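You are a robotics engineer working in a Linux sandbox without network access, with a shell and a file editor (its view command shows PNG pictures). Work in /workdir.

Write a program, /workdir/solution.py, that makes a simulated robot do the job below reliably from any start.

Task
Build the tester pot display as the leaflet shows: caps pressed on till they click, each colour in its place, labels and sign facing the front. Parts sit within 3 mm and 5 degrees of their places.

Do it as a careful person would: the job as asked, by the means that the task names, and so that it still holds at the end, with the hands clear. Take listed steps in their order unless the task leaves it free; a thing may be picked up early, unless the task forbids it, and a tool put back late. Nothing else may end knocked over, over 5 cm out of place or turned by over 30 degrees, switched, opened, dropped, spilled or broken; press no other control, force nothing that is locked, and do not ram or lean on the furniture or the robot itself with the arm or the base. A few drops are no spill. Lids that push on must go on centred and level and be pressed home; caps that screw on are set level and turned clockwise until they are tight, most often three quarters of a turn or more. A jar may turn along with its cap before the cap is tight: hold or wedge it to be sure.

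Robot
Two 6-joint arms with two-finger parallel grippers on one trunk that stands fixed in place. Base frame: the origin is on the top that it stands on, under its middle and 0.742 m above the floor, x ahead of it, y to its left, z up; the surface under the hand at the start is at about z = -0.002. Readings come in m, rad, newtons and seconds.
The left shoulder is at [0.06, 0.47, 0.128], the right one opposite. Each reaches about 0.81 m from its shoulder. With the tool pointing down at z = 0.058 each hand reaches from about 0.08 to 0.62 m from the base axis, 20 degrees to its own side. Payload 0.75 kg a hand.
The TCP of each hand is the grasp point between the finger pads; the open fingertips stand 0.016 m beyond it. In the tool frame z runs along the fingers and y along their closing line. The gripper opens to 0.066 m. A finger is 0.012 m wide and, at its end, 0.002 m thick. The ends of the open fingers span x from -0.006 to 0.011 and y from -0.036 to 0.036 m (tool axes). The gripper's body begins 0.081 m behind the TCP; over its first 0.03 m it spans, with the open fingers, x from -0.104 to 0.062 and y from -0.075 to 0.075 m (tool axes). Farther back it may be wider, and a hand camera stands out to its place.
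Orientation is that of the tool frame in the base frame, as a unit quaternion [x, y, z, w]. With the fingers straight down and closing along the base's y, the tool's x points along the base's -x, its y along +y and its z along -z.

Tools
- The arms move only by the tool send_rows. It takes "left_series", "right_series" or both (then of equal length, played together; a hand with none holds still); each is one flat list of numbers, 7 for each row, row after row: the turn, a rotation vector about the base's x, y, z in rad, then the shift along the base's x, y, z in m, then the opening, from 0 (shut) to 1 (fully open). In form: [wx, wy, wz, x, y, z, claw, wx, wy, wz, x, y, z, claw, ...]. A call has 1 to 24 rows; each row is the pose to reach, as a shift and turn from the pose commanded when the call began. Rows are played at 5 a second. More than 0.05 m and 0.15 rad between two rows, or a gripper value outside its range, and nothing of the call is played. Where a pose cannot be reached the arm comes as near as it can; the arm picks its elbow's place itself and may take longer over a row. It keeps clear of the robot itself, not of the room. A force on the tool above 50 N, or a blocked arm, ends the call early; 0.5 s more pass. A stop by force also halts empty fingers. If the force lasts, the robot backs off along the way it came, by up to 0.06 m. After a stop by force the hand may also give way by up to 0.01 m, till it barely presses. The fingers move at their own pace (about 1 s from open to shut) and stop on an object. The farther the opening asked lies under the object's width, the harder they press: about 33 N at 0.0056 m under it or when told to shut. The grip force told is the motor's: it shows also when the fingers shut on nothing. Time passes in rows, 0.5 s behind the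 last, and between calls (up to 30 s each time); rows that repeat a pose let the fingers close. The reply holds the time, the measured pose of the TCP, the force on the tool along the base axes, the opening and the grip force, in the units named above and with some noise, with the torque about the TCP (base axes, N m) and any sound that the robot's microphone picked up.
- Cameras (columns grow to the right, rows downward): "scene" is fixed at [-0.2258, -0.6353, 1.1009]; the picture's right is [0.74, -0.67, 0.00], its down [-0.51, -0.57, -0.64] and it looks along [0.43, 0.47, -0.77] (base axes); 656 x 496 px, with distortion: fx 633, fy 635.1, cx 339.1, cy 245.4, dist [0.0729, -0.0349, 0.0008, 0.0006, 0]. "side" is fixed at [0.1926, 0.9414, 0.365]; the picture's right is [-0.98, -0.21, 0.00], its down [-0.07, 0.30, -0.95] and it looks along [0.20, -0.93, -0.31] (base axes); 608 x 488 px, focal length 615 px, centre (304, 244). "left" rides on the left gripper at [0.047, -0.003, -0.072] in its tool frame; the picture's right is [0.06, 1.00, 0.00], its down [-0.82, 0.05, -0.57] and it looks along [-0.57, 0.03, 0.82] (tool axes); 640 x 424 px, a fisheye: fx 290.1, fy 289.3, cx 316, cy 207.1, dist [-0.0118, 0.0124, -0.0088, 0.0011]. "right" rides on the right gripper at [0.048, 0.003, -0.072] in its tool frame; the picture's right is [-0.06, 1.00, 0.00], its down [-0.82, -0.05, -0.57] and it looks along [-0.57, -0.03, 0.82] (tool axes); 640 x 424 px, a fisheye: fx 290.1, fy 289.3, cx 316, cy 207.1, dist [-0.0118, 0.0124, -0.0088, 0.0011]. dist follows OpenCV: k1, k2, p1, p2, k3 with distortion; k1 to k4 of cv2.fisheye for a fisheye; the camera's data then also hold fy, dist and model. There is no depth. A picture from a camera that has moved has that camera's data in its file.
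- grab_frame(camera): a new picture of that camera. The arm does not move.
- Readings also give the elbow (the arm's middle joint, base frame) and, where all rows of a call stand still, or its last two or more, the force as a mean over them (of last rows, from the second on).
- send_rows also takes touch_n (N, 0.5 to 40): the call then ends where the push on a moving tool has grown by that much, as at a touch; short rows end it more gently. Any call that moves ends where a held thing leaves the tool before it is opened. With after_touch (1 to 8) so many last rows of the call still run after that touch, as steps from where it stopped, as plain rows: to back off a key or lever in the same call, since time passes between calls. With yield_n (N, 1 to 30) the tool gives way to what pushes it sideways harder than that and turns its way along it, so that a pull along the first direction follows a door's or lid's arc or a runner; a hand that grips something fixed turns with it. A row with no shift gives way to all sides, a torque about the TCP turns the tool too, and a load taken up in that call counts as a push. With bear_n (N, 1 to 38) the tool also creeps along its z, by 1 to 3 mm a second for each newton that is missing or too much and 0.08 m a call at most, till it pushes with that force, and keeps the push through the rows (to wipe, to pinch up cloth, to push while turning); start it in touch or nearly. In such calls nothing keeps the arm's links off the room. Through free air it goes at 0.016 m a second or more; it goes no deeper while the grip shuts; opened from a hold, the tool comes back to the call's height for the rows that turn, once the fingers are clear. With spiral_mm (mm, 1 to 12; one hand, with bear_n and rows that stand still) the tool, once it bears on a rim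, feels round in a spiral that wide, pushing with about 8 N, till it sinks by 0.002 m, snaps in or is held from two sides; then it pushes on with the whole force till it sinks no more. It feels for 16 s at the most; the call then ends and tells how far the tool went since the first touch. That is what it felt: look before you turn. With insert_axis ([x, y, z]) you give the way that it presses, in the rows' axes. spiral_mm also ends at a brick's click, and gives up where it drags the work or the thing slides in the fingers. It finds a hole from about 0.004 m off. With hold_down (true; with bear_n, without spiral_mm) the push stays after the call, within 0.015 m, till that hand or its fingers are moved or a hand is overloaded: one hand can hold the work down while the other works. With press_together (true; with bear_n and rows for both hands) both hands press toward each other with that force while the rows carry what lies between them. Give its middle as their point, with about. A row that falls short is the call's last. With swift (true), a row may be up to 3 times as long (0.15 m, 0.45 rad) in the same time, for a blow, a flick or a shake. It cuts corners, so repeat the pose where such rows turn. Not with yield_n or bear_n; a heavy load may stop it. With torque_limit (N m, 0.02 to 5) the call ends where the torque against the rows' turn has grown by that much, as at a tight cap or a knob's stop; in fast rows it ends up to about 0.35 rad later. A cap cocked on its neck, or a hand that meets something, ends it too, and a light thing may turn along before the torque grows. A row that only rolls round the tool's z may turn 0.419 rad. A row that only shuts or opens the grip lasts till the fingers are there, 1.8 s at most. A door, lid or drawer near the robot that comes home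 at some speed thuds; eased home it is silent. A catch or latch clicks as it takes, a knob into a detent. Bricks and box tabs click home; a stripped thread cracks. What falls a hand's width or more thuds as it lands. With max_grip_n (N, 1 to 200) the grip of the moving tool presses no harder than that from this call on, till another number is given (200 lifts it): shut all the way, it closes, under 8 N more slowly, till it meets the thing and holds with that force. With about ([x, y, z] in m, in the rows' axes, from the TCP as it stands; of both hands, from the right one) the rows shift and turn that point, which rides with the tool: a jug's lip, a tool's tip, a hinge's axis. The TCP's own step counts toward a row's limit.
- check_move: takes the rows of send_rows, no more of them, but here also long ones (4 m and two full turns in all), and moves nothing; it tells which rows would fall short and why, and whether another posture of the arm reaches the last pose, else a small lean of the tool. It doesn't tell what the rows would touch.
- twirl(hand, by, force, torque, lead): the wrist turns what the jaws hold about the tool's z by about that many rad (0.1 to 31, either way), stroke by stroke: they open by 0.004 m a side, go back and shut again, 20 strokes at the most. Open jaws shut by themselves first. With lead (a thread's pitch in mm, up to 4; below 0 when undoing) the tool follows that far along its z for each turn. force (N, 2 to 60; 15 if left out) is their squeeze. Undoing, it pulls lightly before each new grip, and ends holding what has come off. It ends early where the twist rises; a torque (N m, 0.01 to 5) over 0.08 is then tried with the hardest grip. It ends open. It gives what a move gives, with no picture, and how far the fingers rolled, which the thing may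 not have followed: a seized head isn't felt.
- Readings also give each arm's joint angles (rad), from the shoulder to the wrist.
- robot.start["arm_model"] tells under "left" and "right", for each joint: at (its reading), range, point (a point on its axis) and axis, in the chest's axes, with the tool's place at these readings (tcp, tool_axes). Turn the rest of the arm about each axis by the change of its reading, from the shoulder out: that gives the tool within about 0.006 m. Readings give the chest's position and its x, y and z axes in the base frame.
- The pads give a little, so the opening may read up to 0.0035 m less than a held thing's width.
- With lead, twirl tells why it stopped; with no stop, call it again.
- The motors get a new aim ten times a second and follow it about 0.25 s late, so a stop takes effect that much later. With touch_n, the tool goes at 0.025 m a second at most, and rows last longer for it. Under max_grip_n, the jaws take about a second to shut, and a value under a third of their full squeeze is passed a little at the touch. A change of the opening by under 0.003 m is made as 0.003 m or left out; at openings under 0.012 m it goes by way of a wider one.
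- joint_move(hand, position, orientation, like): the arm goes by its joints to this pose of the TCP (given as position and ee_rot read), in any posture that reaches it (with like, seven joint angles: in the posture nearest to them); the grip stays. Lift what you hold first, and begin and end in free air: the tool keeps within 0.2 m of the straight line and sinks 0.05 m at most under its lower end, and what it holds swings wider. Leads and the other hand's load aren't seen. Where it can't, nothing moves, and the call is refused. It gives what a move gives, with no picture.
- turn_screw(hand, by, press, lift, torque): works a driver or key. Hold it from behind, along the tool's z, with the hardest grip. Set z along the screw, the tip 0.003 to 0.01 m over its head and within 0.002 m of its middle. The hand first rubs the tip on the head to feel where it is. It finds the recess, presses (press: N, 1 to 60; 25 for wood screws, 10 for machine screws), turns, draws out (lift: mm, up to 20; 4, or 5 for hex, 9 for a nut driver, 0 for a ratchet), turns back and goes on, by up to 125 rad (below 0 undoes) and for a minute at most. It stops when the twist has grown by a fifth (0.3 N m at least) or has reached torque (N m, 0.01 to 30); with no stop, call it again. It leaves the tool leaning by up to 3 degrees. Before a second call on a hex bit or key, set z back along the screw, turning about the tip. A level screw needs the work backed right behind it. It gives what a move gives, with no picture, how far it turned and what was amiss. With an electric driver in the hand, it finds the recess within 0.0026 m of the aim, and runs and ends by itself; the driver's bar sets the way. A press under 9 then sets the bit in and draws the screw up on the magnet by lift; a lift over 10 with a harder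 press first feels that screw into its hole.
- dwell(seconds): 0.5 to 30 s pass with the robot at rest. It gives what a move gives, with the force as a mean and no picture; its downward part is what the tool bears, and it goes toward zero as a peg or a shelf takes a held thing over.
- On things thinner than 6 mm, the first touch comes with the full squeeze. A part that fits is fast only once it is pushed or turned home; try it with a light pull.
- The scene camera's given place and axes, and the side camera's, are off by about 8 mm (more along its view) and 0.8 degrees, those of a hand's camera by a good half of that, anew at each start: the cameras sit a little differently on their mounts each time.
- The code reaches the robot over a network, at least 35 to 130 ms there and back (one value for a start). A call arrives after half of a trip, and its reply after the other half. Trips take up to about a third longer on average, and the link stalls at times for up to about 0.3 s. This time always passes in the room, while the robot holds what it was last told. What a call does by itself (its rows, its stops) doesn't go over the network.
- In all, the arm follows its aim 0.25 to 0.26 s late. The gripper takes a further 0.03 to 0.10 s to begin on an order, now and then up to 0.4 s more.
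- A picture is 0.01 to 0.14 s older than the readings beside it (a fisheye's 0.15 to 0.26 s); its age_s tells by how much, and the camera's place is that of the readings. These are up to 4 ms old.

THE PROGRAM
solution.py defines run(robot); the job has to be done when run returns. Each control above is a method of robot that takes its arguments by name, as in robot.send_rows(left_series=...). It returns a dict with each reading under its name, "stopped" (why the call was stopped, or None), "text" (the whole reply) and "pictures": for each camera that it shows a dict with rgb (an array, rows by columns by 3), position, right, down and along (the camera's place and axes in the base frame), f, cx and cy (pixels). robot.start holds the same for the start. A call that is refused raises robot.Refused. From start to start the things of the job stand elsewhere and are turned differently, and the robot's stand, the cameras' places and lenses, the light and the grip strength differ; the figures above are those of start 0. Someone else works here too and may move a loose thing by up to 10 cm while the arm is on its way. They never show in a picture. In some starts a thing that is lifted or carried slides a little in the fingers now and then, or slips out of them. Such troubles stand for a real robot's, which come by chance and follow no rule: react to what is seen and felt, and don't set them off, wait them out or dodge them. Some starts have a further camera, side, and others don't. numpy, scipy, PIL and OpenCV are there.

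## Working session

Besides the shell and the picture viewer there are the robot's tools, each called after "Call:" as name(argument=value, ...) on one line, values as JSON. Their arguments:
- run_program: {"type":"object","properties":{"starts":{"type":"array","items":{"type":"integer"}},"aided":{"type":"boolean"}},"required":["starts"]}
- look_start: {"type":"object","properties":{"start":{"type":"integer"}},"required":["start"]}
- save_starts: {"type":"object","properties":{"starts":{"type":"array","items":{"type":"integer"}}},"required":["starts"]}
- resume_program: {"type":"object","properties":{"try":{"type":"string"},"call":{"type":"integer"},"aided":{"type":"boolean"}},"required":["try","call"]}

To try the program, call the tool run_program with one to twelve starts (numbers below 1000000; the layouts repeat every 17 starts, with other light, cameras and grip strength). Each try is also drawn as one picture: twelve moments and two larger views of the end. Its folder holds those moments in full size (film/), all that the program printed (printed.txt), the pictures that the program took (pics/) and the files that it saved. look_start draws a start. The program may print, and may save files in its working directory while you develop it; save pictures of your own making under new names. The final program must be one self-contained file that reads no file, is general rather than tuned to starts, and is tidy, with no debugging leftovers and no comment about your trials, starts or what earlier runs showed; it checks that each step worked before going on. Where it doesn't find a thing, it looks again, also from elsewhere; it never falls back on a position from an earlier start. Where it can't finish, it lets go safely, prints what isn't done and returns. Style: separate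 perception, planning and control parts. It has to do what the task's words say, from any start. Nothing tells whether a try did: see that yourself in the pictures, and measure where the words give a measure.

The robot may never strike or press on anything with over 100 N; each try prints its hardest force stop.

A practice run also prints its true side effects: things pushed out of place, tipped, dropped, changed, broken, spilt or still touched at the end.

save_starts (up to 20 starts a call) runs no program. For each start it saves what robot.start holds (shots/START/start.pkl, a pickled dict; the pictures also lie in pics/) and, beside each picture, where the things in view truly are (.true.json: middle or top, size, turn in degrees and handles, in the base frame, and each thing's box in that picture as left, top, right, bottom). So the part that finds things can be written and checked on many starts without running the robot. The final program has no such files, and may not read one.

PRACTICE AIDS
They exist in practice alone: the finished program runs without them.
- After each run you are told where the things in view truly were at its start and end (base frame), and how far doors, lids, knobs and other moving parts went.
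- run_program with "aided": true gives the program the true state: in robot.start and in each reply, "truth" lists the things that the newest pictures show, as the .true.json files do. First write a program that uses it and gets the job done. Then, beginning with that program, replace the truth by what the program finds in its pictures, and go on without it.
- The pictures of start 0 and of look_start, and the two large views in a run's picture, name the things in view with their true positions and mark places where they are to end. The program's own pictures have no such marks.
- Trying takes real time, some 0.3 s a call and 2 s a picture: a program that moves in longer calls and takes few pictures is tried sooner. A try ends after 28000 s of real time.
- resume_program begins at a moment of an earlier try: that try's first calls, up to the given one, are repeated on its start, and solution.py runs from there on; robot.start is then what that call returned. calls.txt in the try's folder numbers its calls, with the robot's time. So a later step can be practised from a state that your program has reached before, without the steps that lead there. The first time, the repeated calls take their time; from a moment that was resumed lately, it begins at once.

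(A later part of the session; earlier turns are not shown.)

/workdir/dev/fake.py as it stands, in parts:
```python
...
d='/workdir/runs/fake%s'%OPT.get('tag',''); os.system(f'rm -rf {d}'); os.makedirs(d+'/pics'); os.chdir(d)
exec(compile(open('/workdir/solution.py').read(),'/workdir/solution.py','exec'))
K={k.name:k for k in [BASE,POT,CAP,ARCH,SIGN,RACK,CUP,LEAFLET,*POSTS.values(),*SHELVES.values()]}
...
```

```bash
cd /workdir; ./build.sh dev; cp solution.py /tmp/sol_bg.py; sed -i "s#open('/workdir/solution.py').read(),'/workdir/solution.py'#open(os.environ.get('SOL','/workdir/solution.py')).read(),os.environ.get('SOL','/workdir/solution.py')#" dev/fake.py; df -h /workdir | tail -1; rm -rf runs/faker*; (for i in $(seq 100 150); do echo "$((i%17)) rand=$i tag=r$i"; done | SOL=/tmp/sol_bg.py nohup xargs -P2 -I{} bash -c 'echo "{}" $(python /workdir/dev/fake.py {} 2>&1 | grep -v "^cpu" | uniq -w 10 | tail -8)' > /tmp/a.txt 2>&1 &) ; cat src/10_geometry.py; sed -n 76,200p src/20_solids.py; cat src/25_kit.py
```

```text
2907 solution.py
/dev/vda        252G  7.5G   74G  10% /
"""Build the tester pot display with two arms and their hand cameras.

The file has five parts: geometry, the shapes of the kit, perception, planning and control.
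Lengths are in metres, angles in radians, and a pose is a 4 x 4 matrix in the robot's base frame.
"""
import itertools
from collections import Counter
from contextlib import suppress
from dataclasses import dataclass, field, replace

import cv2
import numpy as np
from scipy.optimize import least_squares, linear_sum_assignment
from scipy.spatial.distance import cdist
from scipy.spatial.transform import Rotation

MM = 0.001
DEG = np.pi / 180


class Setback(Exception):
    """A step did not work out; the caller may look again and try another way."""


# ======================================================================================
# Geometry
# ======================================================================================

def shift(x=0.0, y=0.0, z=0.0):
    x, y, z = np.broadcast_arrays(x, y, z)
    pose = np.tile(np.eye(4), x.shape + (1, 1))
    pose[..., 0, 3], pose[..., 1, 3], pose[..., 2, 3] = x, y, z
    return pose


def turn(axis, angle):
    """Rotation about the x (0), y (1) or z (2) axis; the angle may be an array."""
    angle = np.asarray(angle, float)
    i, j = (axis + 1) % 3, (axis + 2) % 3
    pose = np.tile(np.eye(4), angle.shape + (1, 1))
    pose[..., i, i] = pose[..., j, j] = np.cos(angle)
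    pose[..., j, i] = np.sin(angle)
    pose[..., i, j] = -pose[..., j, i]
    return pose


def make_pose(rotation, position):
    pose = np.eye(4)
    pose[:3, :3], pose[:3, 3] = rotation, position
    return pose


def from_twist(twist):
    """Pose from a shift and a rotation vector."""
    return make_pose(cv2.Rodrigues(np.asarray(twist[3:], float))[0], twist[:3])


def to_twist(pose):
    return np.r_[pose[:3, 3], Rotation.from_matrix(pose[:3, :3]).as_rotvec()]


def invert(pose):
    return np.linalg.inv(pose)


def carry(pose, points):
    """Points of a frame in its parent frame; several poses give several sets of points."""
    points = np.asarray(points)
    if pose.ndim == 2:
        return points @ pose[:3, :3].T + pose[:3, 3]
    return points @ np.swapaxes(pose[..., :3, :3], -1, -2) + pose[..., None, :3, 3]


def unit(vectors):
    return vectors / (np.linalg.norm(vectors, axis=-1, keepdims=True) + 1e-12)


def wrap(angle, period=2 * np.pi):
    return (angle + period / 2) % period - period / 2


def heading(pose):
    return np.arctan2(pose[..., 1, 0], pose[..., 0, 0])


def lean(pose):
    """Angle between the pose's z axis and its parent's."""
    return np.arccos(np.clip(pose[..., 2, 2], -1, 1))


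def blend(start, end, count):
    """Poses along the straight way from start (left out) to end."""
    step = to_twist(invert(start) @ end)
    return np.array([start @ from_twist(step * share) for share in np.arange(1, count + 1) / count])


class Linkage:
    """Kinematics of one arm: waist, shoulder, elbow, forearm roll, wrist pitch, wrist roll."""

    UPPER = np.array([0.05964, 0.0, 0.3])
    FOREARM = 0.3
    HAND = 0.1997
    LOWEST = np.array([-2.95, -1.75, 0.42, -2.95, 0.22, -2.95])
    HIGHEST = np.array([2.95, 1.15, 2.95, 2.95, 2.05, 2.95])

    def __init__(self, side, stand_error=np.zeros(5)):
        self.sign = 1 if side == "left" else -1
        self.root = shift(0.06, 0.47 * self.sign, 0.128) @ from_twist(np.r_[stand_error, 0])
        self.shoulder = self.root[:3, 3]

    def frames(self, joints):
        """Frames of the upper arm, the forearm and the tool; joints may be an array of postures."""
        q = np.moveaxis(np.asarray(joints, float), -1, 0)
        upper = self.root @ turn(2, -self.sign * q[0]) @ turn(1, q[1])
        fore = upper @ shift(*self.UPPER) @ turn(1, q[2])
        wrist = fore @ shift(z=self.FOREARM) @ turn(2, -self.sign * q[3]) @ turn(1, q[4])
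        return upper, fore, wrist @ turn(2, -self.sign * q[5]) @ shift(z=self.HAND)

    def tool(self, joints):
        return self.frames(joints)[2]

    def solve(self, tool):
        """Elbow-up joint angles for tool poses; a pose out of reach gets the stretched arm."""
        tool = invert(self.root) @ tool
        wrist = tool[..., :3, 3] - self.HAND * tool[..., :3, 2]
        out, up = np.hypot(wrist[..., 0], wrist[..., 1]), wrist[..., 2]
        upper, kink = np.linalg.norm(self.UPPER), np.arctan2(self.UPPER[0], self.UPPER[2])
        cosine = (out ** 2 + up ** 2 - upper ** 2 - self.FOREARM ** 2) / (2 * upper * self.FOREARM)
        bend = np.arccos(np.clip(cosine, -1, 1))
        waist = np.arctan2(wrist[..., 1], wrist[..., 0])
        pitch = np.arctan2(out, up) - kink - np.arctan2(self.FOREARM * np.sin(bend),
                                                        upper + self.FOREARM * np.cos(bend))
        rest = turn(1, -pitch - bend - kink) @ turn(2, -waist) @ tool
        return np.stack([-self.sign * waist, pitch, bend + kink,
                         -self.sign * np.arctan2(rest[..., 1, 2], rest[..., 0, 2]), lean(rest),
                         -self.sign * np.arctan2(rest[..., 2, 1], -rest[..., 2, 0])], -1)

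    def allows(self, joints):
        return ((joints >= self.LOWEST) & (joints <= self.HIGHEST)).all(-1)

    def jacobian(self, joints, point=(0, 0, 0)):
        """Shift of a point of the tool, and turn of the tool, for each joint's motion."""
        tools = self.tool(joints + np.vstack([np.zeros(6), 1e-5 * np.eye(6)])) @ shift(*point)
        turns = Rotation.from_matrix(tools[1:, :3, :3] @ tools[0, :3, :3].T).as_rotvec()
        return np.hstack([tools[1:, :3, 3] - tools[0, :3, 3], turns]).T / 1e-5

    def weight_torques(self, joints):
        """Torque that the weight of the links puts on each joint."""
        upper, fore, tool = self.frames(joints + np.vstack([np.zeros(6), 1e-5 * np.eye(6)]))
        elbow, wrist = fore[:, 2, 3], tool[:, 2, 3] - self.HAND * tool[:, 2, 2]
        energy = 9.81 * (0.4 * elbow + 0.375 * (elbow + wrist) + 0.6 * (wrist + 0.08 * tool[:, 2, 2]))
        return (energy[0] - energy[1:]) / 1e-5

def rod(start, end, radius):
    axis = unit(end - start)
    side = unit(np.cross(axis, [0.3, 0.5, 0.8]))
    pose = make_pose(np.c_[side, np.cross(axis, side), axis], (start + end) / 2)
    return Solids(pose, [radius, radius, np.linalg.norm(end - start) / 2], [True])


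UP = np.array([0.0, 0.0, 1.0])


class Shape:
    """What a kind of thing looks like: its solids, and the edges that a picture shows of it.

    An edge sample holds its place, its direction (as long as the piece it stands for), the normals
    of the two faces that meet there, and the way to its darker side if that is known.
    `tone` is -1 for a thing darker than what lies round it and 1 for a lighter one. A face seen at a
    flatter angle than `grazing` is too narrow for both of its edges to show.
    """

    def __init__(self, tone=0, spacing=3 * MM, grazing=0.15):
        self.tone, self.spacing, self.grazing = tone, spacing, grazing
        self.solids = Solids()
        self.edges = np.zeros((0, 5, 3))
        self.flanks = np.zeros((0, 6))

    def _shares(self, length, least=2):
        count = max(least, int(round(length / self.spacing)))
        return (np.arange(count)[:, None] + 0.5) / count

    def _add(self, points, pieces, first, second, darker=None):
        darker = self.tone * (np.asarray(first) + second) if darker is None else darker
        self.edges = np.r_[self.edges, np.stack(np.broadcast_arrays(points, pieces, first, second, darker), 1)]

    def line(self, start, end, first, second, darker=None):
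        start, way = np.array(start, float), np.subtract(end, start)
        shares = self._shares(np.linalg.norm(way))
        self._add(start + shares * way, way / len(shares), np.array(first, float), np.array(second, float), darker)

    def circle(self, radius, z, x=0.0, y=0.0, face=1, sunk=False):
        """The rim of a drum's top (face 1) or bottom (face -1), or that of a hole sunk into a top."""
        angles = 2 * np.pi * self._shares(2 * np.pi * radius, least=12)[:, 0]
        out = np.c_[np.cos(angles), np.sin(angles), 0 * angles]
        pieces = np.cross(UP, out) * 2 * np.pi * radius / len(angles)
        self._add([x, y, z] + radius * out, pieces, face * UP, face * UP if sunk else out, -out if sunk else None)

    def flank(self, radius, bottom, top, x=0.0, y=0.0, top_radius=None):
        """A round side, whose outline depends on where it is seen from."""
        growth = 0 if top_radius is None else top_radius - radius
        shares = self._shares(top - bottom)
        rows = np.broadcast_arrays(x, y, bottom + shares * (top - bottom), radius + shares * growth,
                                   growth / (top - bottom), (top - bottom) / len(shares))
        self.flanks = np.r_[self.flanks, np.hstack(rows)]

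    def add_drum(self, radius, bottom, top, x=0.0, y=0.0, rims=(-1, 1)):
        self.solids += drum(radius, bottom, top, x, y)
        self.flank(radius, bottom, top, x, y)
        for face in rims:
            self.circle(radius, top if face > 0 else bottom, x, y, face)

    def add_box(self, length, width, bottom, top, foot=True):
        self.solids += box([-length / 2, -width / 2, bottom], [length / 2, width / 2, top])
        middle, half = np.array([0, 0, bottom + top]) / 2, np.diag([length, width, top - bottom]) / 2
        for axis, a, b in itertools.product(range(3), (-1, 1), (-1, 1)):
            first, second = a * half[axis - 1], b * half[axis - 2]
            centre = middle + first + second
            if foot or centre[2] >= middle[2]:
                self.line(centre - half[axis], centre + half[axis], unit(first), unit(second))

    def add_shape(self, other, pose):
        """Take in another shape, which stands upright at a pose in this one's frame."""
        edges = other.edges @ pose[:3, :3].T
        edges[:, 0] += pose[:3, 3]
        self.edges = np.r_[self.edges, edges]
        self.flanks = np.r_[self.flanks, np.c_[carry(pose, other.flanks[:, :3]), other.flanks[:, 3:]]]
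        self.solids += other.solids.at(pose)

    def skin(self, spacing):
        """Points on the edges and the round sides, about one in each cube of that size."""
        ring = np.array([[1, 0, 0], [0, 1, 0], [-1, 0, 0], [0, -1, 0]])
        points = np.r_[self.edges[:, 0], (self.flanks[:, None, :3] + self.flanks[:, None, 3:4] * ring).reshape(-1, 3)]
        return points[np.unique(np.floor(points / spacing + 0.01), axis=0, return_index=True)[1]]

    def outline(self, eye):
        """Places, directions and darker sides of the edges that face an eye in the thing's frame."""
        points, pieces, first, second, darker = np.moveaxis(self.edges, 1, 0)
        sight = unit(eye - points)
        facing = np.sort([(first * sight).sum(1), (second * sight).sum(1)], 0)
        crease = (facing[0] > 0) & ((first * second).sum(1) < 0.99)
        keep = (facing[1] > 0.08) & ~(crease & (facing[0] < self.grazing))
        parts = [(points[keep], pieces[keep], (darker * ~crease[:, None])[keep])]
        centres, (radii, slopes, lengths) = self.flanks[:, :3], self.flanks[:, 3:].T
        offset = eye - centres
        cosine = (radii + slopes * offset[:, 2]) / (np.hypot(offset[:, 0], offset[:, 1]) + 1e-9)
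        keep = np.abs(cosine) < 0.97
        for sign in (-1, 1):
            angles = np.arctan2(offset[:, 1], offset[:, 0]) + sign * np.arccos(np.clip(cosine, -1, 1))
            out = np.c_[np.cos(angles), np.sin(angles), 0 * angles]
            parts.append(((centres + radii[:, None] * out)[keep],
                          ((UP + slopes[:, None] * out) * lengths[:, None])[keep], self.tone * out[keep]))
        points, pieces, darker = (np.vstack(column) for column in zip(*parts))
        keep = ~self.solids.grown(-0.6 * MM).hide(eye, points)
        return points[keep], pieces[keep], darker[keep]


# ======================================================================================
# The kit and the hand (each thing's frame lies in the middle of its underside; -y is its front)
# ======================================================================================

BASE_SIZE = (270 * MM, 186 * MM, 26 * MM)
RECESS_RADIUS, SOCKET_RADIUS = 22.1 * MM, 10.35 * MM
SOCKET_DEPTH, RECESS_DEPTH, SLOT_DEPTH = 16 * MM, 6 * MM, 12 * MM
PITCH, FRONT_ROW = 64 * MM, -61 * MM
SHORT_SOCKET, LONG_SOCKET = (105 * MM, 3 * MM), (73 * MM, 67 * MM)
POT_RADIUS, POT_HEIGHT = 20.3 * MM, 52 * MM
LABEL_ANGLE, LABEL_HEIGHTS = 65 * DEG, (9 * MM, 36 * MM)
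POST_RADIUS, PEG_RADIUS = 10 * MM, 5 * MM
POST_SIZES = {"short post": (56 * MM, 77 * MM), "long post": (106 * MM, 132 * MM)}
CAP_RADIUS, CAP_HEIGHT = 9.45 * MM, 19 * MM
SHELF_WIDTH, SHELF_THICKNESS = 54 * MM, 10 * MM
SHELF_SIZES = {"long shelf": (3, SHORT_SOCKET[0]), "short shelf": (2, LONG_SOCKET[0])}
ARCH_WIDTH, ARCH_HEIGHT = 18.8 * MM, 80 * MM
SIGN_SIZE, SWATCHES = (152 * MM, 4 * MM, 70 * MM), np.arange(-4, 5) * 15.2 * MM
RACK_HEIGHT, RACK_HOLES = 21 * MM, np.array([-90, -30, 30, 90]) * MM


def row_of(count):
    return (np.arange(count) - (count - 1) / 2) * PITCH


def base_shape():
    shape = Shape(tone=-1, spacing=5 * MM)
    length, width, height = BASE_SIZE
    shape.add_box(length, width, 0, height, foot=False)
    for x in row_of(4):
        shape.circle(RECESS_RADIUS, height, x, FRONT_ROW, sunk=True)
    for (x, y), sign in itertools.product((SHORT_SOCKET, LONG_SOCKET), (-1, 1)):
        shape.circle(SOCKET_RADIUS, height, sign * x, y, sunk=True)
    return shape


def pot_shape(with_label=False):
    shape = Shape(spacing=3 * MM)
    shape.add_drum(POT_RADIUS, 0, 38 * MM, rims=())
    shape.add_drum(21 * MM, 38 * MM, POT_HEIGHT - MM, rims=())
    shape.circle(20.6 * MM, POT_HEIGHT)
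    shape.circle(POT_RADIUS - 0.2 * MM, 1.8 * MM, face=-1)
    if with_label:
        for side in (-1, 1):
            out = np.array([side * np.sin(LABEL_ANGLE), -np.cos(LABEL_ANGLE), 0])
            shape.line(*(POT_RADIUS * out + z * UP for z in LABEL_HEIGHTS), out, out)
    return shape


def post_shape(shoulder, height):
    shape = Shape(spacing=3 * MM)
    shape.add_drum(POST_RADIUS, 0, shoulder, rims=(1,))
    shape.circle(POST_RADIUS - 0.2 * MM, 1.5 * MM, face=-1)
    shape.add_drum(PEG_RADIUS, shoulder, height - 1.5 * MM, rims=())
    shape.circle(3.6 * MM, height)
    shape.solids += drum(3.6 * MM, shoulder, height)
    return shape


def post_details(shoulder, height):
    """Any wooden bar has sides like a post's; only a post has the peg and the rims as well."""
    peg, rims = post_shape(shoulder, height), post_shape(shoulder, height)
    peg.edges, peg.flanks, rims.flanks = peg.edges[:0], peg.flanks[peg.flanks[:, 2] > shoulder], rims.flanks[:0]
    return peg, rims


def cap_shape():
    shape = Shape(tone=-1, spacing=2 * MM)
    shape.add_drum(CAP_RADIUS, 0, 16 * MM)
    shape.circle(6 * MM, CAP_HEIGHT)
    shape.circle(PEG_RADIUS, 0, face=-1, sunk=True)
    shape.solids += drum(6 * MM, 0, CAP_HEIGHT)
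    return shape


def shelf_shape(recesses, hole):
    shape = Shape(tone=1, spacing=5 * MM)
    shape.add_box(2 * hole + 32 * MM, SHELF_WIDTH, 0, SHELF_THICKNESS)
    for x in row_of(recesses):
        shape.circle(RECESS_RADIUS, SHELF_THICKNESS, x, sunk=True)
    for x in (-hole, hole):
        shape.circle(5.5 * MM, SHELF_THICKNESS, x, sunk=True)
        shape.circle(5.5 * MM, 0, x, face=-1, sunk=True)
    return shape


def arch_shape():
    shape = Shape(tone=-1, spacing=4 * MM)
    shape.add_box(169 * MM, ARCH_WIDTH, 63.3 * MM, ARCH_HEIGHT)
    for side in (-1, 1):
        shape.add_drum(9.1 * MM, 0, 63.3 * MM, side * LONG_SOCKET[0], rims=(-1,))
        ends = [(x, side * 2.6 * MM, ARCH_HEIGHT) for x in (-77 * MM, 77 * MM)]
        shape.line(*ends, UP, UP, darker=(0, -side, 0))
        ends = [(side * 77 * MM, y, ARCH_HEIGHT) for y in (-2.6 * MM, 2.6 * MM)]
        shape.line(*ends, UP, UP, darker=(-side, 0, 0))
    return shape


def sign_shape():
    shape, front = Shape(spacing=5 * MM, grazing=0), (0, -1, 0)
    length, thickness, height = SIGN_SIZE
    shape.add_box(length, thickness, 0, height)
    for x, side in itertools.product(SWATCHES, (-1, 1)):
        low, high = ((x + side * 6.8 * MM, -thickness / 2, z) for z in (17.5 * MM, 34.5 * MM))
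        shape.line(low, high, front, front)
    for z in (17.5 * MM, 34.5 * MM):
        shape.line((SWATCHES[0], -thickness / 2, z), (SWATCHES[-1], -thickness / 2, z), front, front)
    return shape


def rack_shape():
    shape = Shape(spacing=5 * MM)
    shape.add_box(236 * MM, 50 * MM, 0, RACK_HEIGHT)
    for x in RACK_HOLES:
        shape.circle(11.6 * MM, RACK_HEIGHT, x, sunk=True)
    return shape


def cup_shape():
    shape = Shape(spacing=4 * MM)
    shape.add_drum(25 * MM, 0, 75 * MM)
    shape.circle(21.6 * MM, 75 * MM, sunk=True)
    return shape


def leaflet_shape():
    shape = Shape(tone=1, spacing=10 * MM)
    shape.add_box(420 * MM, 4 * MM, 0, 301 * MM)
    shape.solids += box([-0.21, 0, 0], [0.21, 0.06, 0.28]) + box([-0.21, 0, 0], [0.21, 0.12, 0.17])
    return shape


DOWNWARD = np.diag([-1.0, 1, -1, 1])
PADS, FINGERTIP = np.array([3, 0, 8]) * MM, np.array([3.6, 0, 16.4]) * MM
FULL_GAP = 66 * MM
OTHER_SIDE = {"left": "right", "right": "left"}


def hand_pose(x, y, z, yaw, tilt=0.0):
    """The tool's pose with the fingers down, its camera looking toward `yaw` and raised by `tilt`."""
    return shift(x, y, z) @ turn(2, yaw) @ turn(1, -tilt) @ DOWNWARD


def finger_shape(gap):
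    """The two straight edges of each finger that the hand's own camera sees against the room."""
    shape = Shape(spacing=1.5 * MM)
    toward_camera = (1, 0, 0)
    for sign in (-1, 1):
        outer = (np.array([[8.86, 2.66, 14], [17.34, 21.22, -28]]) * MM + [0, gap / 2, 0]) * [1, sign, 1]
        inner = (np.array([[-2.17, 0.22, 14], [-20.25, 5.31, -36]]) * MM + [0, gap / 2, 0]) * [1, sign, 1]
        shape.line(*outer, toward_camera, toward_camera, darker=(0, -sign, 0))
        shape.line(*inner, toward_camera, toward_camera, darker=(0, sign, 0))
    return shape


def finger_hulls(gap):
    """Corners of convex pieces that together cover the fingers, in the tool frame."""
    blade = [(8.5, 0, 16.5), (8.5, 2, 16.5), (-1.3, 0, 16.5), (-1.3, 2, 16.5), (20, 5.5, -38), (19.5, 25.5, -38),
             (-34, 8, -70), (-34, 33, -70), (10, 8, -62), (10, 33, -62)]
    angles = np.linspace(0, 2 * np.pi, 14, endpoint=False)
    knuckle = [(14.5 + 13.5 * np.cos(a), y, -52.5 + 14.5 * np.sin(a)) for a in angles for y in (6.5, 32)]
    carriage = list(itertools.product((-34, 16), (12, 42), (-85, -58)))
    rail = list(itertools.product((-25, 20), (-40, 45), (-95, -78)))
    return [(np.array(piece) * MM + [0, gap / 2, 0]) * [1, sign, 1]
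            for piece in (blade, knuckle, carriage, rail) for sign in (-1, 1)]


def arm_solids(linkage, joints, with_hand=True):
    upper, fore, tool = linkage.frames(joints)
    elbow, wrist = fore[:3, 3], carry(tool, [0, 0, -linkage.HAND])
    solids = rod(linkage.shoulder, carry(upper, [0, 0, 0.32]), 35 * MM) + rod(elbow, wrist, 42 * MM)
    if with_hand:
        solids += (box([-0.03, -0.07, -0.085], [0.03, 0.07, 0.018]) + box([-0.04, -0.08, -0.23], [0.065, 0.08, -0.06])
                   + box([-0.11, -0.03, -0.16], [0, 0.03, -0.08])).at(tool)
    return solids


def robot_solids(table):
    """The trunk and the feet of the arms."""
    solids = drum(58 * MM, table, 0.06) + drum(40 * MM, table, 1.0)
    for y in (-0.47, 0.47):
        solids += drum(108 * MM, table, 20 * MM, 0.06, y) + drum(68 * MM, table, 0.16, 0.06, y)
    return solids
```

```bash
cd /workdir; cat src/27_kinds.py src/30_view.py src/48_leaflet.py
```

```text
@dataclass(eq=False)
class Kind:
    """A kind of thing. Its colours, as shares of white, show at its probe points from any side.

    `period` is the turn about z after which it looks the same (0 if it is round), and `rests` are
    its poses when it rests on a level top, the upright one first. A fit that scores over `sure`
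    shows such a thing, and for that each of its `details` has to show too.
    """
    name: str
    shape: Shape
    colours: list
    probes: np.ndarray
    period: float
    rests: list = field(default_factory=lambda: [np.eye(4)])
    stands_out: bool = True
    sure: float = 0.55
    details: tuple = ()

    def __post_init__(self):
        self.probes = np.array(self.probes, float).reshape(-1, 3)
        self.skin = self.shape.skin(8 * MM)
        self.height = self.shape.edges[:, 0, 2].max()
        self.body_height = POST_SIZES.get(self.name, [self.height])[0]
        self.middle = self.height / 2 * UP
        self.reach = np.linalg.norm(self.skin - self.middle, axis=1).max()

    def sprawls(self, levels):
        """Its poses once it has fallen: flat on tops at some levels, or with one end propped up."""
        poses = [shift(z=level) @ rest for rest in self.rests for level in levels]
        for rest in self.rests:
            spans = np.ptp(carry(rest, self.skin), axis=0)
            if spans[:2].max() > 2 * spans[2]:
                rises = np.array([-44, -22, 22, 44] if self.period == 0 else [22, 44]) * MM
                for tilted in turn(1 - spans.argmax(), np.arcsin(rises / spans.max())) @ rest:
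                    poses.append(shift(z=-carry(tilted, self.skin)[:, 2].min()) @ tilted)
        return poses


def lattice(xs, ys, zs):
    return np.array(list(itertools.product(xs, ys, zs))) * MM


def on_side(half_width):
    return [shift(z=half_width) @ turn(0, sign * np.pi / 2) for sign in (1, -1)]


def rolling(radius):
    return shift(z=radius) @ turn(1, -np.pi / 2)


def upside_down(height):
    return shift(z=height) @ turn(0, np.pi)


WHITE, BLACK, CREAM = (1.0, 1.0, 1.0), (0.2, 0.2, 0.2), (0.7, 0.6, 0.42)
WOOD, LIT_WOOD = (0.68, 0.53, 0.35), (0.88, 0.72, 0.53)
PAINTS = {"red": (0.89, 0.28, 0.28), "orange": (1.04, 0.6, 0.23), "yellow": (1.01, 0.95, 0.3),
          "green": (0.44, 0.79, 0.35), "teal": (0.3, 0.75, 0.78), "blue": (0.27, 0.39, 0.81),
          "purple": (0.55, 0.37, 0.73), "pink": (1.08, 0.72, 0.92), "grey": (0.5, 0.52, 0.54)}

BASE = Kind("base", base_shape(), [(0.31, 0.45, 0.41)], lattice((-125, -60, 0, 60, 125), (-85, -25, 30, 85), [26]),
            2 * np.pi)
POT = Kind("pot", pot_shape(), list(PAINTS.values()), lattice([0], [0], [47]), 0,
           [np.eye(4), rolling(21 * MM), upside_down(POT_HEIGHT)], sure=0.42)
LABELLED_POT = pot_shape(with_label=True)
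POSTS = {name: Kind(name, post_shape(*size), [WOOD, LIT_WOOD], lattice([0], [0], np.linspace(15, size[0] / MM - 4, 3)),
                    0, [np.eye(4), rolling(POST_RADIUS)], stands_out=False, sure=0.39, details=post_details(*size))
         for name, size in POST_SIZES.items()}
CAP = Kind("cap", cap_shape(), [BLACK], lattice([0], [0], [9]), 0,
           [np.eye(4), rolling(CAP_RADIUS), upside_down(CAP_HEIGHT)], sure=0.48)
SHELVES = {name: Kind(name, shelf_shape(count, hole), [WHITE],
                      lattice(np.linspace(-hole, hole, 5) / MM * 1.1, (-20, 20), [10]), np.pi,
                      [np.eye(4), upside_down(SHELF_THICKNESS)])
           for name, (count, hole) in SHELF_SIZES.items()}
ARCH = Kind("arch", arch_shape(), [BLACK], np.r_[lattice((-70, -25, 25, 70), [0], [72]), lattice((-73, 73), [0], [30])],
            np.pi, [np.eye(4), on_side(ARCH_WIDTH / 2)[0], upside_down(ARCH_HEIGHT)])
SIGN = Kind("sign", sign_shape(), [(0.17, 0.27, 0.22)], lattice((-60, -20, 20, 60), [0], (39, 64)),
            2 * np.pi, [np.eye(4), *on_side(SIGN_SIZE[1] / 2)], sure=0.37)
RACK = Kind("rack", rack_shape(), [(0.85, 0.72, 0.55)], lattice((-110, -60, 0, 60, 110), (-17, 17), [21]), np.pi,
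            sure=0.45)
CUP = Kind("cup", cup_shape(), [(0.65, 0.17, 0.12), (0.8, 0.72, 0.1), (0.15, 0.2, 0.55)], lattice([0], [0], [30]), 0,
           sure=0.35)
LEAFLET = Kind("leaflet", leaflet_shape(), [WHITE], lattice((-195, -100, 0, 100, 195), [0], (15, 150)), 2 * np.pi,
               [shift(z=4 * MM) @ turn(0, -30 * DEG)])


# ======================================================================================
# Perception: pictures and edge fits
# ======================================================================================

class Lens:
    """The fisheye of a hand camera."""

    FIELD = 62 * DEG

    def __init__(self, picture):
        self.focal = np.array([picture["f"], picture.get("fy", picture["f"])])
        self.centre = np.array([picture["cx"], picture["cy"]])
        self.distortion = np.array(picture["dist"], float)[:4]
        self.height, self.width = picture["rgb"].shape[:2]
        self.rays = self.ray(np.dstack(np.meshgrid(np.arange(self.width), np.arange(self.height))))
        self.rays = self.rays.astype(np.float32)

    def _stretch(self, angle):
        square, (a, b, c, d) = np.minimum(angle * angle, 2.5), self.distortion.tolist()
        return 1 + square * (a + square * (b + square * (c + square * d)))

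    def project(self, points):
        across = np.sqrt(points[..., 0] ** 2 + points[..., 1] ** 2) + 1e-9
        angle = np.arctan2(across, points[..., 2])
        scale = angle * self._stretch(angle) / across
        return points[..., :2] * scale[..., None] * self.focal.astype(points.dtype) + self.centre.astype(points.dtype)

    def ray(self, pixels):
        flat = (pixels - self.centre) / self.focal
        angle = radius = np.linalg.norm(flat, axis=-1, keepdims=True) + 1e-9
        for _ in range(5):
            angle = radius / self._stretch(angle)
        return np.concatenate([flat / radius * np.sin(angle), np.cos(angle)], -1)

    def covered(self, corners, margin):
        """Pixels behind the convex hull of some points of the camera's frame."""
        corners = unit(corners)
        front = unit(corners.mean(0))
        right = unit(np.cross([0, 1, 0], front))
        flat = corners @ np.c_[right, np.cross(front, right)] / np.maximum(corners @ front, 0.02)[:, None]
        hull = corners[cv2.convexHull(flat.astype(np.float32), returnPoints=False)[:, 0]]
        walls = unit(np.cross(hull, np.roll(hull, 1, 0)))
        walls *= np.sign(walls @ front)[:, None]
        inside = (self.rays[::2, ::2] @ walls.T.astype(np.float32)).min(-1) > -margin
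        return cv2.resize(inside.astype(np.uint8), (self.width, self.height)) > 0


def sample(image, pixels, outside=0):
    """Values of an image at an array of pixel places."""
    flat = np.asarray(pixels, np.float32).reshape(-1, 2)
    count = len(flat)
    rows = np.resize(flat, (count // 1024 + 1, 1024, 2)) if count else np.zeros((1, 1024, 2), np.float32)
    values = cv2.remap(image, rows, None, cv2.INTER_LINEAR, borderValue=outside)
    return values.reshape((-1,) + image.shape[2:])[:count].reshape(np.shape(pixels)[:-1] + image.shape[2:])


@dataclass(eq=False)
class View:
    """One picture of a hand camera, with the arm's state at that moment."""
    side: str
    lens: Lens
    rgb: np.ndarray
    read_joints: np.ndarray
    gap: float
    pose: np.ndarray = None
    tool: np.ndarray = None
    clear: np.ndarray = None
    white: np.ndarray = None
    table: np.ndarray = None
    screens: Solids = field(default_factory=Solids)
    edge_fields: dict = field(default_factory=dict)

    @property
    def eye(self):
        return self.pose[:3, 3]

    def project(self, points):
        pose = self.pose.astype(points.dtype)
        return self.lens.project((points - pose[:3, 3]) @ pose[:3, :3])

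    def colours(self, points):
        """The colours seen at some points, as shares of white."""
        return sample(self.rgb, self.project(points)) / self.white

    def shows(self, points, others=None):
        """Which points are in the picture, with nothing in front of them."""
        seen = sample(self.clear, self.project(points)) > 254
        screens = self.screens if others is None else self.screens + others
        seen[seen] = ~screens.hide(self.eye, points[seen])
        return seen


class EdgeEvidence:
    """Where a picture has edges close to those of a shape at a given pose."""

    CHOICES = 3

    def __init__(self, shape, pose, view, others, reach):
        points, pieces, darker = shape.outline(carry(invert(pose), view.eye))
        seen = view.shows(carry(pose, points), others)
        points, pieces, darker = points[seen], pieces[seen], darker[seen]
        moved = view.project(carry(pose, points + 1e-4 * np.r_[np.zeros((1, 3)), np.eye(3)][:, None]))
        self.pixels, slopes = moved[0], (moved[1:] - moved[0]) / 1e-4
        along = np.einsum("nk,kni->ni", pieces, slopes)
        self.normals = unit(along)[:, ::-1] * [1, -1]
        pull = np.einsum("kni,ni->nk", slopes, self.normals)
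        self.jacobian = np.c_[pull, np.cross(points, pull)]
        self.weights = np.minimum(np.linalg.norm(along, axis=1) / 4, 1)
        self.offsets, self.strengths = self._search(view, np.sign((pull * darker).sum(1)), reach)

    def _search(self, view, darker, reach):
        steps = np.arange(-reach - 2, reach + 2.1, 0.5)
        lines = self.pixels[:, None] + steps[:, None] * self.normals[:, None]
        beside = 1.2 * (self.normals[:, ::-1] * [1, -1])[:, None]
        profile = sum(sample(view.rgb, lines + k * beside).astype(np.float32) for k in (-1, 0, 1)) / 3
        profile = (profile[:, :-2] + profile[:, 1:-1] + profile[:, 2:]) / 3
        change = profile[:, 4:] - profile[:, :-4]
        grey = change.mean(-1)
        size = np.sqrt(grey ** 2 + 1.5 * ((change - grey[..., None]) ** 2).sum(-1))
        size = np.where(darker[:, None] * grey > 0, 0.15 * size, size)
        usable = sample(view.clear, lines[:, 4:-4]) > 254
        before, peak, after = size[:, :-2], size[:, 1:-1], size[:, 2:]
        floor = 2.5 + 0.035 * profile[:, 3:-3].mean(-1)
        strength = np.where((peak >= before) & (peak > after) & usable, peak ** 2 / (peak ** 2 + floor ** 2), 0)
        strength *= np.sqrt(peak / (peak.max(1, keepdims=True, initial=0) + 1e-6))
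        place = steps[4:-4] + 0.25 * (before - after) / np.minimum(before - 2 * peak + after, -1e-6)
        best = np.argsort(-strength, 1)[:, :self.CHOICES]
        strength = np.take_along_axis(strength, best, 1)
        return np.where(strength > 0, np.take_along_axis(place, best, 1), 0), strength

    def match(self, twist, spread):
        """For each sample, how far the likeliest edge lies from it and how much that counts."""
        misses = self.offsets - (self.jacobian @ twist)[:, None]
        trust = self.strengths / (1 + (misses / spread) ** 2) ** 2
        rows, best = np.arange(len(misses)), trust.argmax(1)
        return misses[rows, best], trust[rows, best] * self.weights

    def equations(self, twist, spread, wobble):
        """Normal equations of the pose, loosened by how much the camera's own pose may wobble."""
        misses, trust = self.match(twist, spread)
        weighted = self.jacobian.T * trust / max(0.5 * spread, 0.7) ** 2
        matrix = weighted @ self.jacobian
        loosen = np.linalg.inv(np.eye(6) + matrix * wobble ** 2)
        return loosen @ matrix, loosen @ (weighted @ misses)


@dataclass
class Fit:
    pose: np.ndarray
    information: np.ndarray
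    support: float
    amount: float

    @property
    def refuted(self):
        """Whether edges that should show clearly are not there."""
        return self.support < 0.4 * (self.amount - 8) / (self.amount + 3)

    @property
    def covariance(self):
        return np.linalg.inv(self.information + np.eye(6))

    def spread(self, point=(0, 0, 0)):
        """Uncertainty of a point of the thing, along the thing's axes."""
        lever = np.c_[np.eye(3), np.cross(np.eye(3), point).T]
        return np.sqrt(np.diag(lever @ self.covariance @ lever.T))


def freedom(x, y, z, about_x, about_y, about_z):
    """How far a pose may be off, in millimetres and degrees."""
    return np.array([x * MM, y * MM, z * MM, about_x * DEG, about_y * DEG, about_z * DEG])


def fit_pose(shape, pose, views, leeway, others=None, reaches=(8, 4, 2), expected=None, frame=None,
             wobble=freedom(0.25, 0.25, 0.25, 0.1, 0.1, 0.1)):
    """Move a shape onto the edges in some pictures.

    `leeway` tells how far it may be from the expected pose, along the axes of `frame`
    (by default its own). The fit's support is the share of its visible edges that were found.
    """
    expected = pose if expected is None else expected
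    frame = expected if frame is None else frame
    for reach in reaches:
        evidence = [EdgeEvidence(shape, pose, view, others, reach) for view in views]
        evidence = [each for each in evidence if len(each.weights) > 3]
        local = invert(frame) @ pose
        adjoint = np.kron(np.eye(2), local[:3, :3])
        adjoint[:3, 3:] = np.cross(local[:3, 3], local[:3, :3].T).T
        prior = adjoint / leeway[:, None]
        strayed = to_twist(invert(frame) @ pose @ invert(expected) @ frame) / leeway
        twist, information = np.zeros(6), np.zeros((6, 6))
        for spread in np.geomspace(reach, max(0.4 * reach, 1.2), 5):
            terms = [each.equations(twist, spread, wobble) for each in evidence]
            information = sum((matrix for matrix, _ in terms), np.zeros((6, 6)))
            pull = sum(vector for _, vector in terms) - prior.T @ (strayed + prior @ twist)
            twist = twist + np.linalg.solve(information + prior.T @ prior, pull)
        pose = pose @ from_twist(twist)
    amount = sum(each.weights.sum() for each in evidence)
    found = sum(each.match(twist, 2.0)[1].sum() for each in evidence)
    return Fit(pose, (information + information.T) / 2, found / (amount + 3), amount)


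def edge_field(view, blur):
    """Edge directions as doubled angles, weighted by how clear each edge is, and blurred."""
    if blur not in view.edge_fields:
        red, green, blue = cv2.split(cv2.GaussianBlur(view.rgb.astype(np.float32), (0, 0), 0.9))
        grey = (red + green + blue) / 3
        xx = yy = xy = 0
        for channel in (grey, 1.2 * (red - grey), 1.2 * (green - grey), 1.2 * (blue - grey)):
            dx, dy = (cv2.Sobel(channel, cv2.CV_32F, a, b, scale=0.25) for a, b in ((1, 0), (0, 1)))
            xx, yy, xy = xx + dx * dx, yy + dy * dy, xy + dx * dy
        energy = xx + yy
        ridge = energy / (cv2.dilate(energy, np.ones((5, 5))) + 1e-6)
        scale = ridge * (view.clear > 0) / (energy + (2.5 + 0.035 * grey) ** 2)
        blurred = cv2.GaussianBlur(cv2.merge([(xx - yy) * scale, 2 * xy * scale]), (0, 0), blur)
        view.edge_fields[blur] = np.uint8(np.clip(blurred * max(1.3, 0.8 * blur) * 100 + 128.5, 0, 255))
    return view.edge_fields[blur]


def edge_agreement(view, blur, start, end):
    """How well the picture's edges run along short pieces between pixels, and how much each piece counts."""
    dx, dy = np.moveaxis(end - start, -1, 0)
    square = dx * dx + dy * dy + 1e-9
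    value = (sample(edge_field(view, blur), start) - np.float32(128)) / 100
    weight = np.minimum(np.sqrt(square), 1.5) * (sample(view.clear, start) > 254)
    return weight * (value[..., 0] * (dy * dy - dx * dx) - 2 * value[..., 1] * dx * dy) / square, weight


def edge_scores(shape, poses, views, blur, round_thing=False, samples=40):
    """How well the edges of a shape agree with the pictures, for many poses at once."""
    found, possible = np.zeros(len(poses)), np.zeros(len(poses))
    spread = np.r_[shape.edges[:, 0], shape.flanks[:, :3]]
    middle = spread.mean(0)
    centres, sight = carry(poses, middle[None])[:, 0], 0.5 + np.ptp(spread)
    for view in views:
        pixels = view.project(centres)
        index = np.flatnonzero((np.abs(pixels - view.lens.centre) < view.lens.centre + 30).all(1)
                               & (np.linalg.norm(centres - view.eye, axis=1) < sight))
        if not len(index):
            continue
        placed = poses[index]
        eyes = np.einsum("nij,ni->nj", placed[:, :3, :3], view.eye - centres[index])
        if round_thing:
            placed = placed @ turn(2, np.arctan2(eyes[:, 1], eyes[:, 0]))
            eyes = np.c_[np.hypot(eyes[:, 0], eyes[:, 1]), 0 * index, eyes[:, 2]]
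        groups = np.round(unit(eyes) * 3.5) @ [1, 16, 256]
        placed = (invert(view.pose) @ placed).astype(np.float32)
        for group in np.unique(groups):
            members = np.flatnonzero(groups == group)
            points, pieces, _ = shape.outline(middle + np.median(eyes[members], 0))
            pick = np.unique(np.linspace(0, len(points) - 1, samples).astype(int))[:len(points)]
            ends = np.r_[points[pick], points[pick] + 0.3 * pieces[pick]].astype(np.float32)
            for chunk in np.array_split(members, len(members) // 3000 + 1):
                pixels = view.lens.project(carry(placed[chunk], ends))
                agreement, weight = edge_agreement(view, blur, *np.split(pixels, 2, axis=1))
                found[index[chunk]] += agreement.sum(1)
                possible[index[chunk]] += weight.sum(1)
    return found / (possible + 0.4 * samples)


def combinations(*values):
    """All combinations out of some lists of values, as one row for each list."""
    return np.array([axis.ravel() for axis in np.meshgrid(*values, indexing="ij")], float)


def grid(*spans):
    """All combinations of values from -limit to limit, for (limit, step) pairs."""
    return combinations(*(np.arange(-round(limit / step), round(limit / step) + 1) * step for limit, step in spans))


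# ======================================================================================
# The leaflet's steps
# ======================================================================================

SIGN_SLANT = 4 * DEG


@dataclass(eq=False)
class Step:
    """A part's seat on the base, the part that carries it, and how far it goes in."""
    name: str
    kind: Kind
    seat: np.ndarray
    support: str
    depth: float
    rest: np.ndarray = field(default_factory=lambda: np.eye(4))

    @property
    def feet(self):
        """The points of the part that first meet its seat."""
        half = {SHELVES["long shelf"]: SHORT_SOCKET[0], SIGN: SIGN_SIZE[0] / 2}.get(self.kind, LONG_SOCKET[0])
        return np.zeros((1, 3)) if self.kind.period == 0 else np.array([[-half, 0, 0], [half, 0, 0]])

    def way_in(self, seat, level, shoulder):
        """The part's pose at a height above its seat. The sign goes in corner first, then along to the slot's end."""
        if self.support != "arch":
            return seat @ shift(z=level)
        levels, toward_arm = np.array([0, 5.3, 10, 13]) * MM, np.copysign(1, carry(invert(seat), shoulder)[0])
        return (seat @ shift(toward_arm * np.interp(level, levels, [0, 2, 2, -3.5]) * MM, 0, level)
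                @ turn(1, toward_arm * np.interp(level, levels, [0, 1, 1, 1]) * SIGN_SLANT))

    @property
    def play(self):
        """How far to the side to feel for the seat, where the part does not go in."""
        return {SIGN: 0.8 * MM, POT: 3 * MM}.get(self.kind, 1.8 * MM)

    @property
    def drop(self):
        """How high over its seat the part may be let go, as it is then guided the rest of the way."""
        return 8 * MM if self.kind is SIGN else np.clip(self.depth - 12 * MM, 3 * MM, 8 * MM)

    @property
    def pushes(self):
        """How often to push on where the part stalls; the sign has no chamfer that would lead it in."""
        return 2 if self.kind is SIGN else 3


def leaflet_steps():
    def pots(names, y, z, support):
        return [Step(name, POT, shift(x, y, z - RECESS_DEPTH), support, RECESS_DEPTH)
                for name, x in zip(names, row_of(len(names)))]

    def pair(kind, socket, z, support, depth):
        return [Step(kind.name, kind, shift(side * socket[0], socket[1], z), support, depth) for side in (-1, 1)]

    def single(kind, y, z, support, depth):
        return [Step(kind.name, kind, shift(0, y, z), support, depth)]

    names, foot = list(PAINTS), BASE_SIZE[2] - SOCKET_DEPTH
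    low, high = (foot + shoulder + SHELF_THICKNESS for shoulder, _ in POST_SIZES.values())
    short_peg, long_peg = (height - shoulder for shoulder, height in POST_SIZES.values())
    return (pots(names[:4], FRONT_ROW, BASE_SIZE[2], "base")
            + pair(POSTS["short post"], SHORT_SOCKET, foot, "base", SOCKET_DEPTH)
            + single(SHELVES["long shelf"], SHORT_SOCKET[1], low - SHELF_THICKNESS, "base", short_peg)
            + pair(CAP, SHORT_SOCKET, low, "long shelf", short_peg - SHELF_THICKNESS)
            + pots(names[4:7], SHORT_SOCKET[1], low, "long shelf")
            + pair(POSTS["long post"], LONG_SOCKET, foot, "base", SOCKET_DEPTH)
            + single(SHELVES["short shelf"], LONG_SOCKET[1], high - SHELF_THICKNESS, "base", long_peg)
            + pots(names[7:], LONG_SOCKET[1], high, "short shelf")
            + single(ARCH, LONG_SOCKET[1], high, "short shelf", long_peg - SHELF_THICKNESS)
            + single(SIGN, LONG_SOCKET[1], high + ARCH_HEIGHT - SLOT_DEPTH, "arch",
                     SLOT_DEPTH + SIGN_SLANT * SIGN_SIZE[0] / 2))
```

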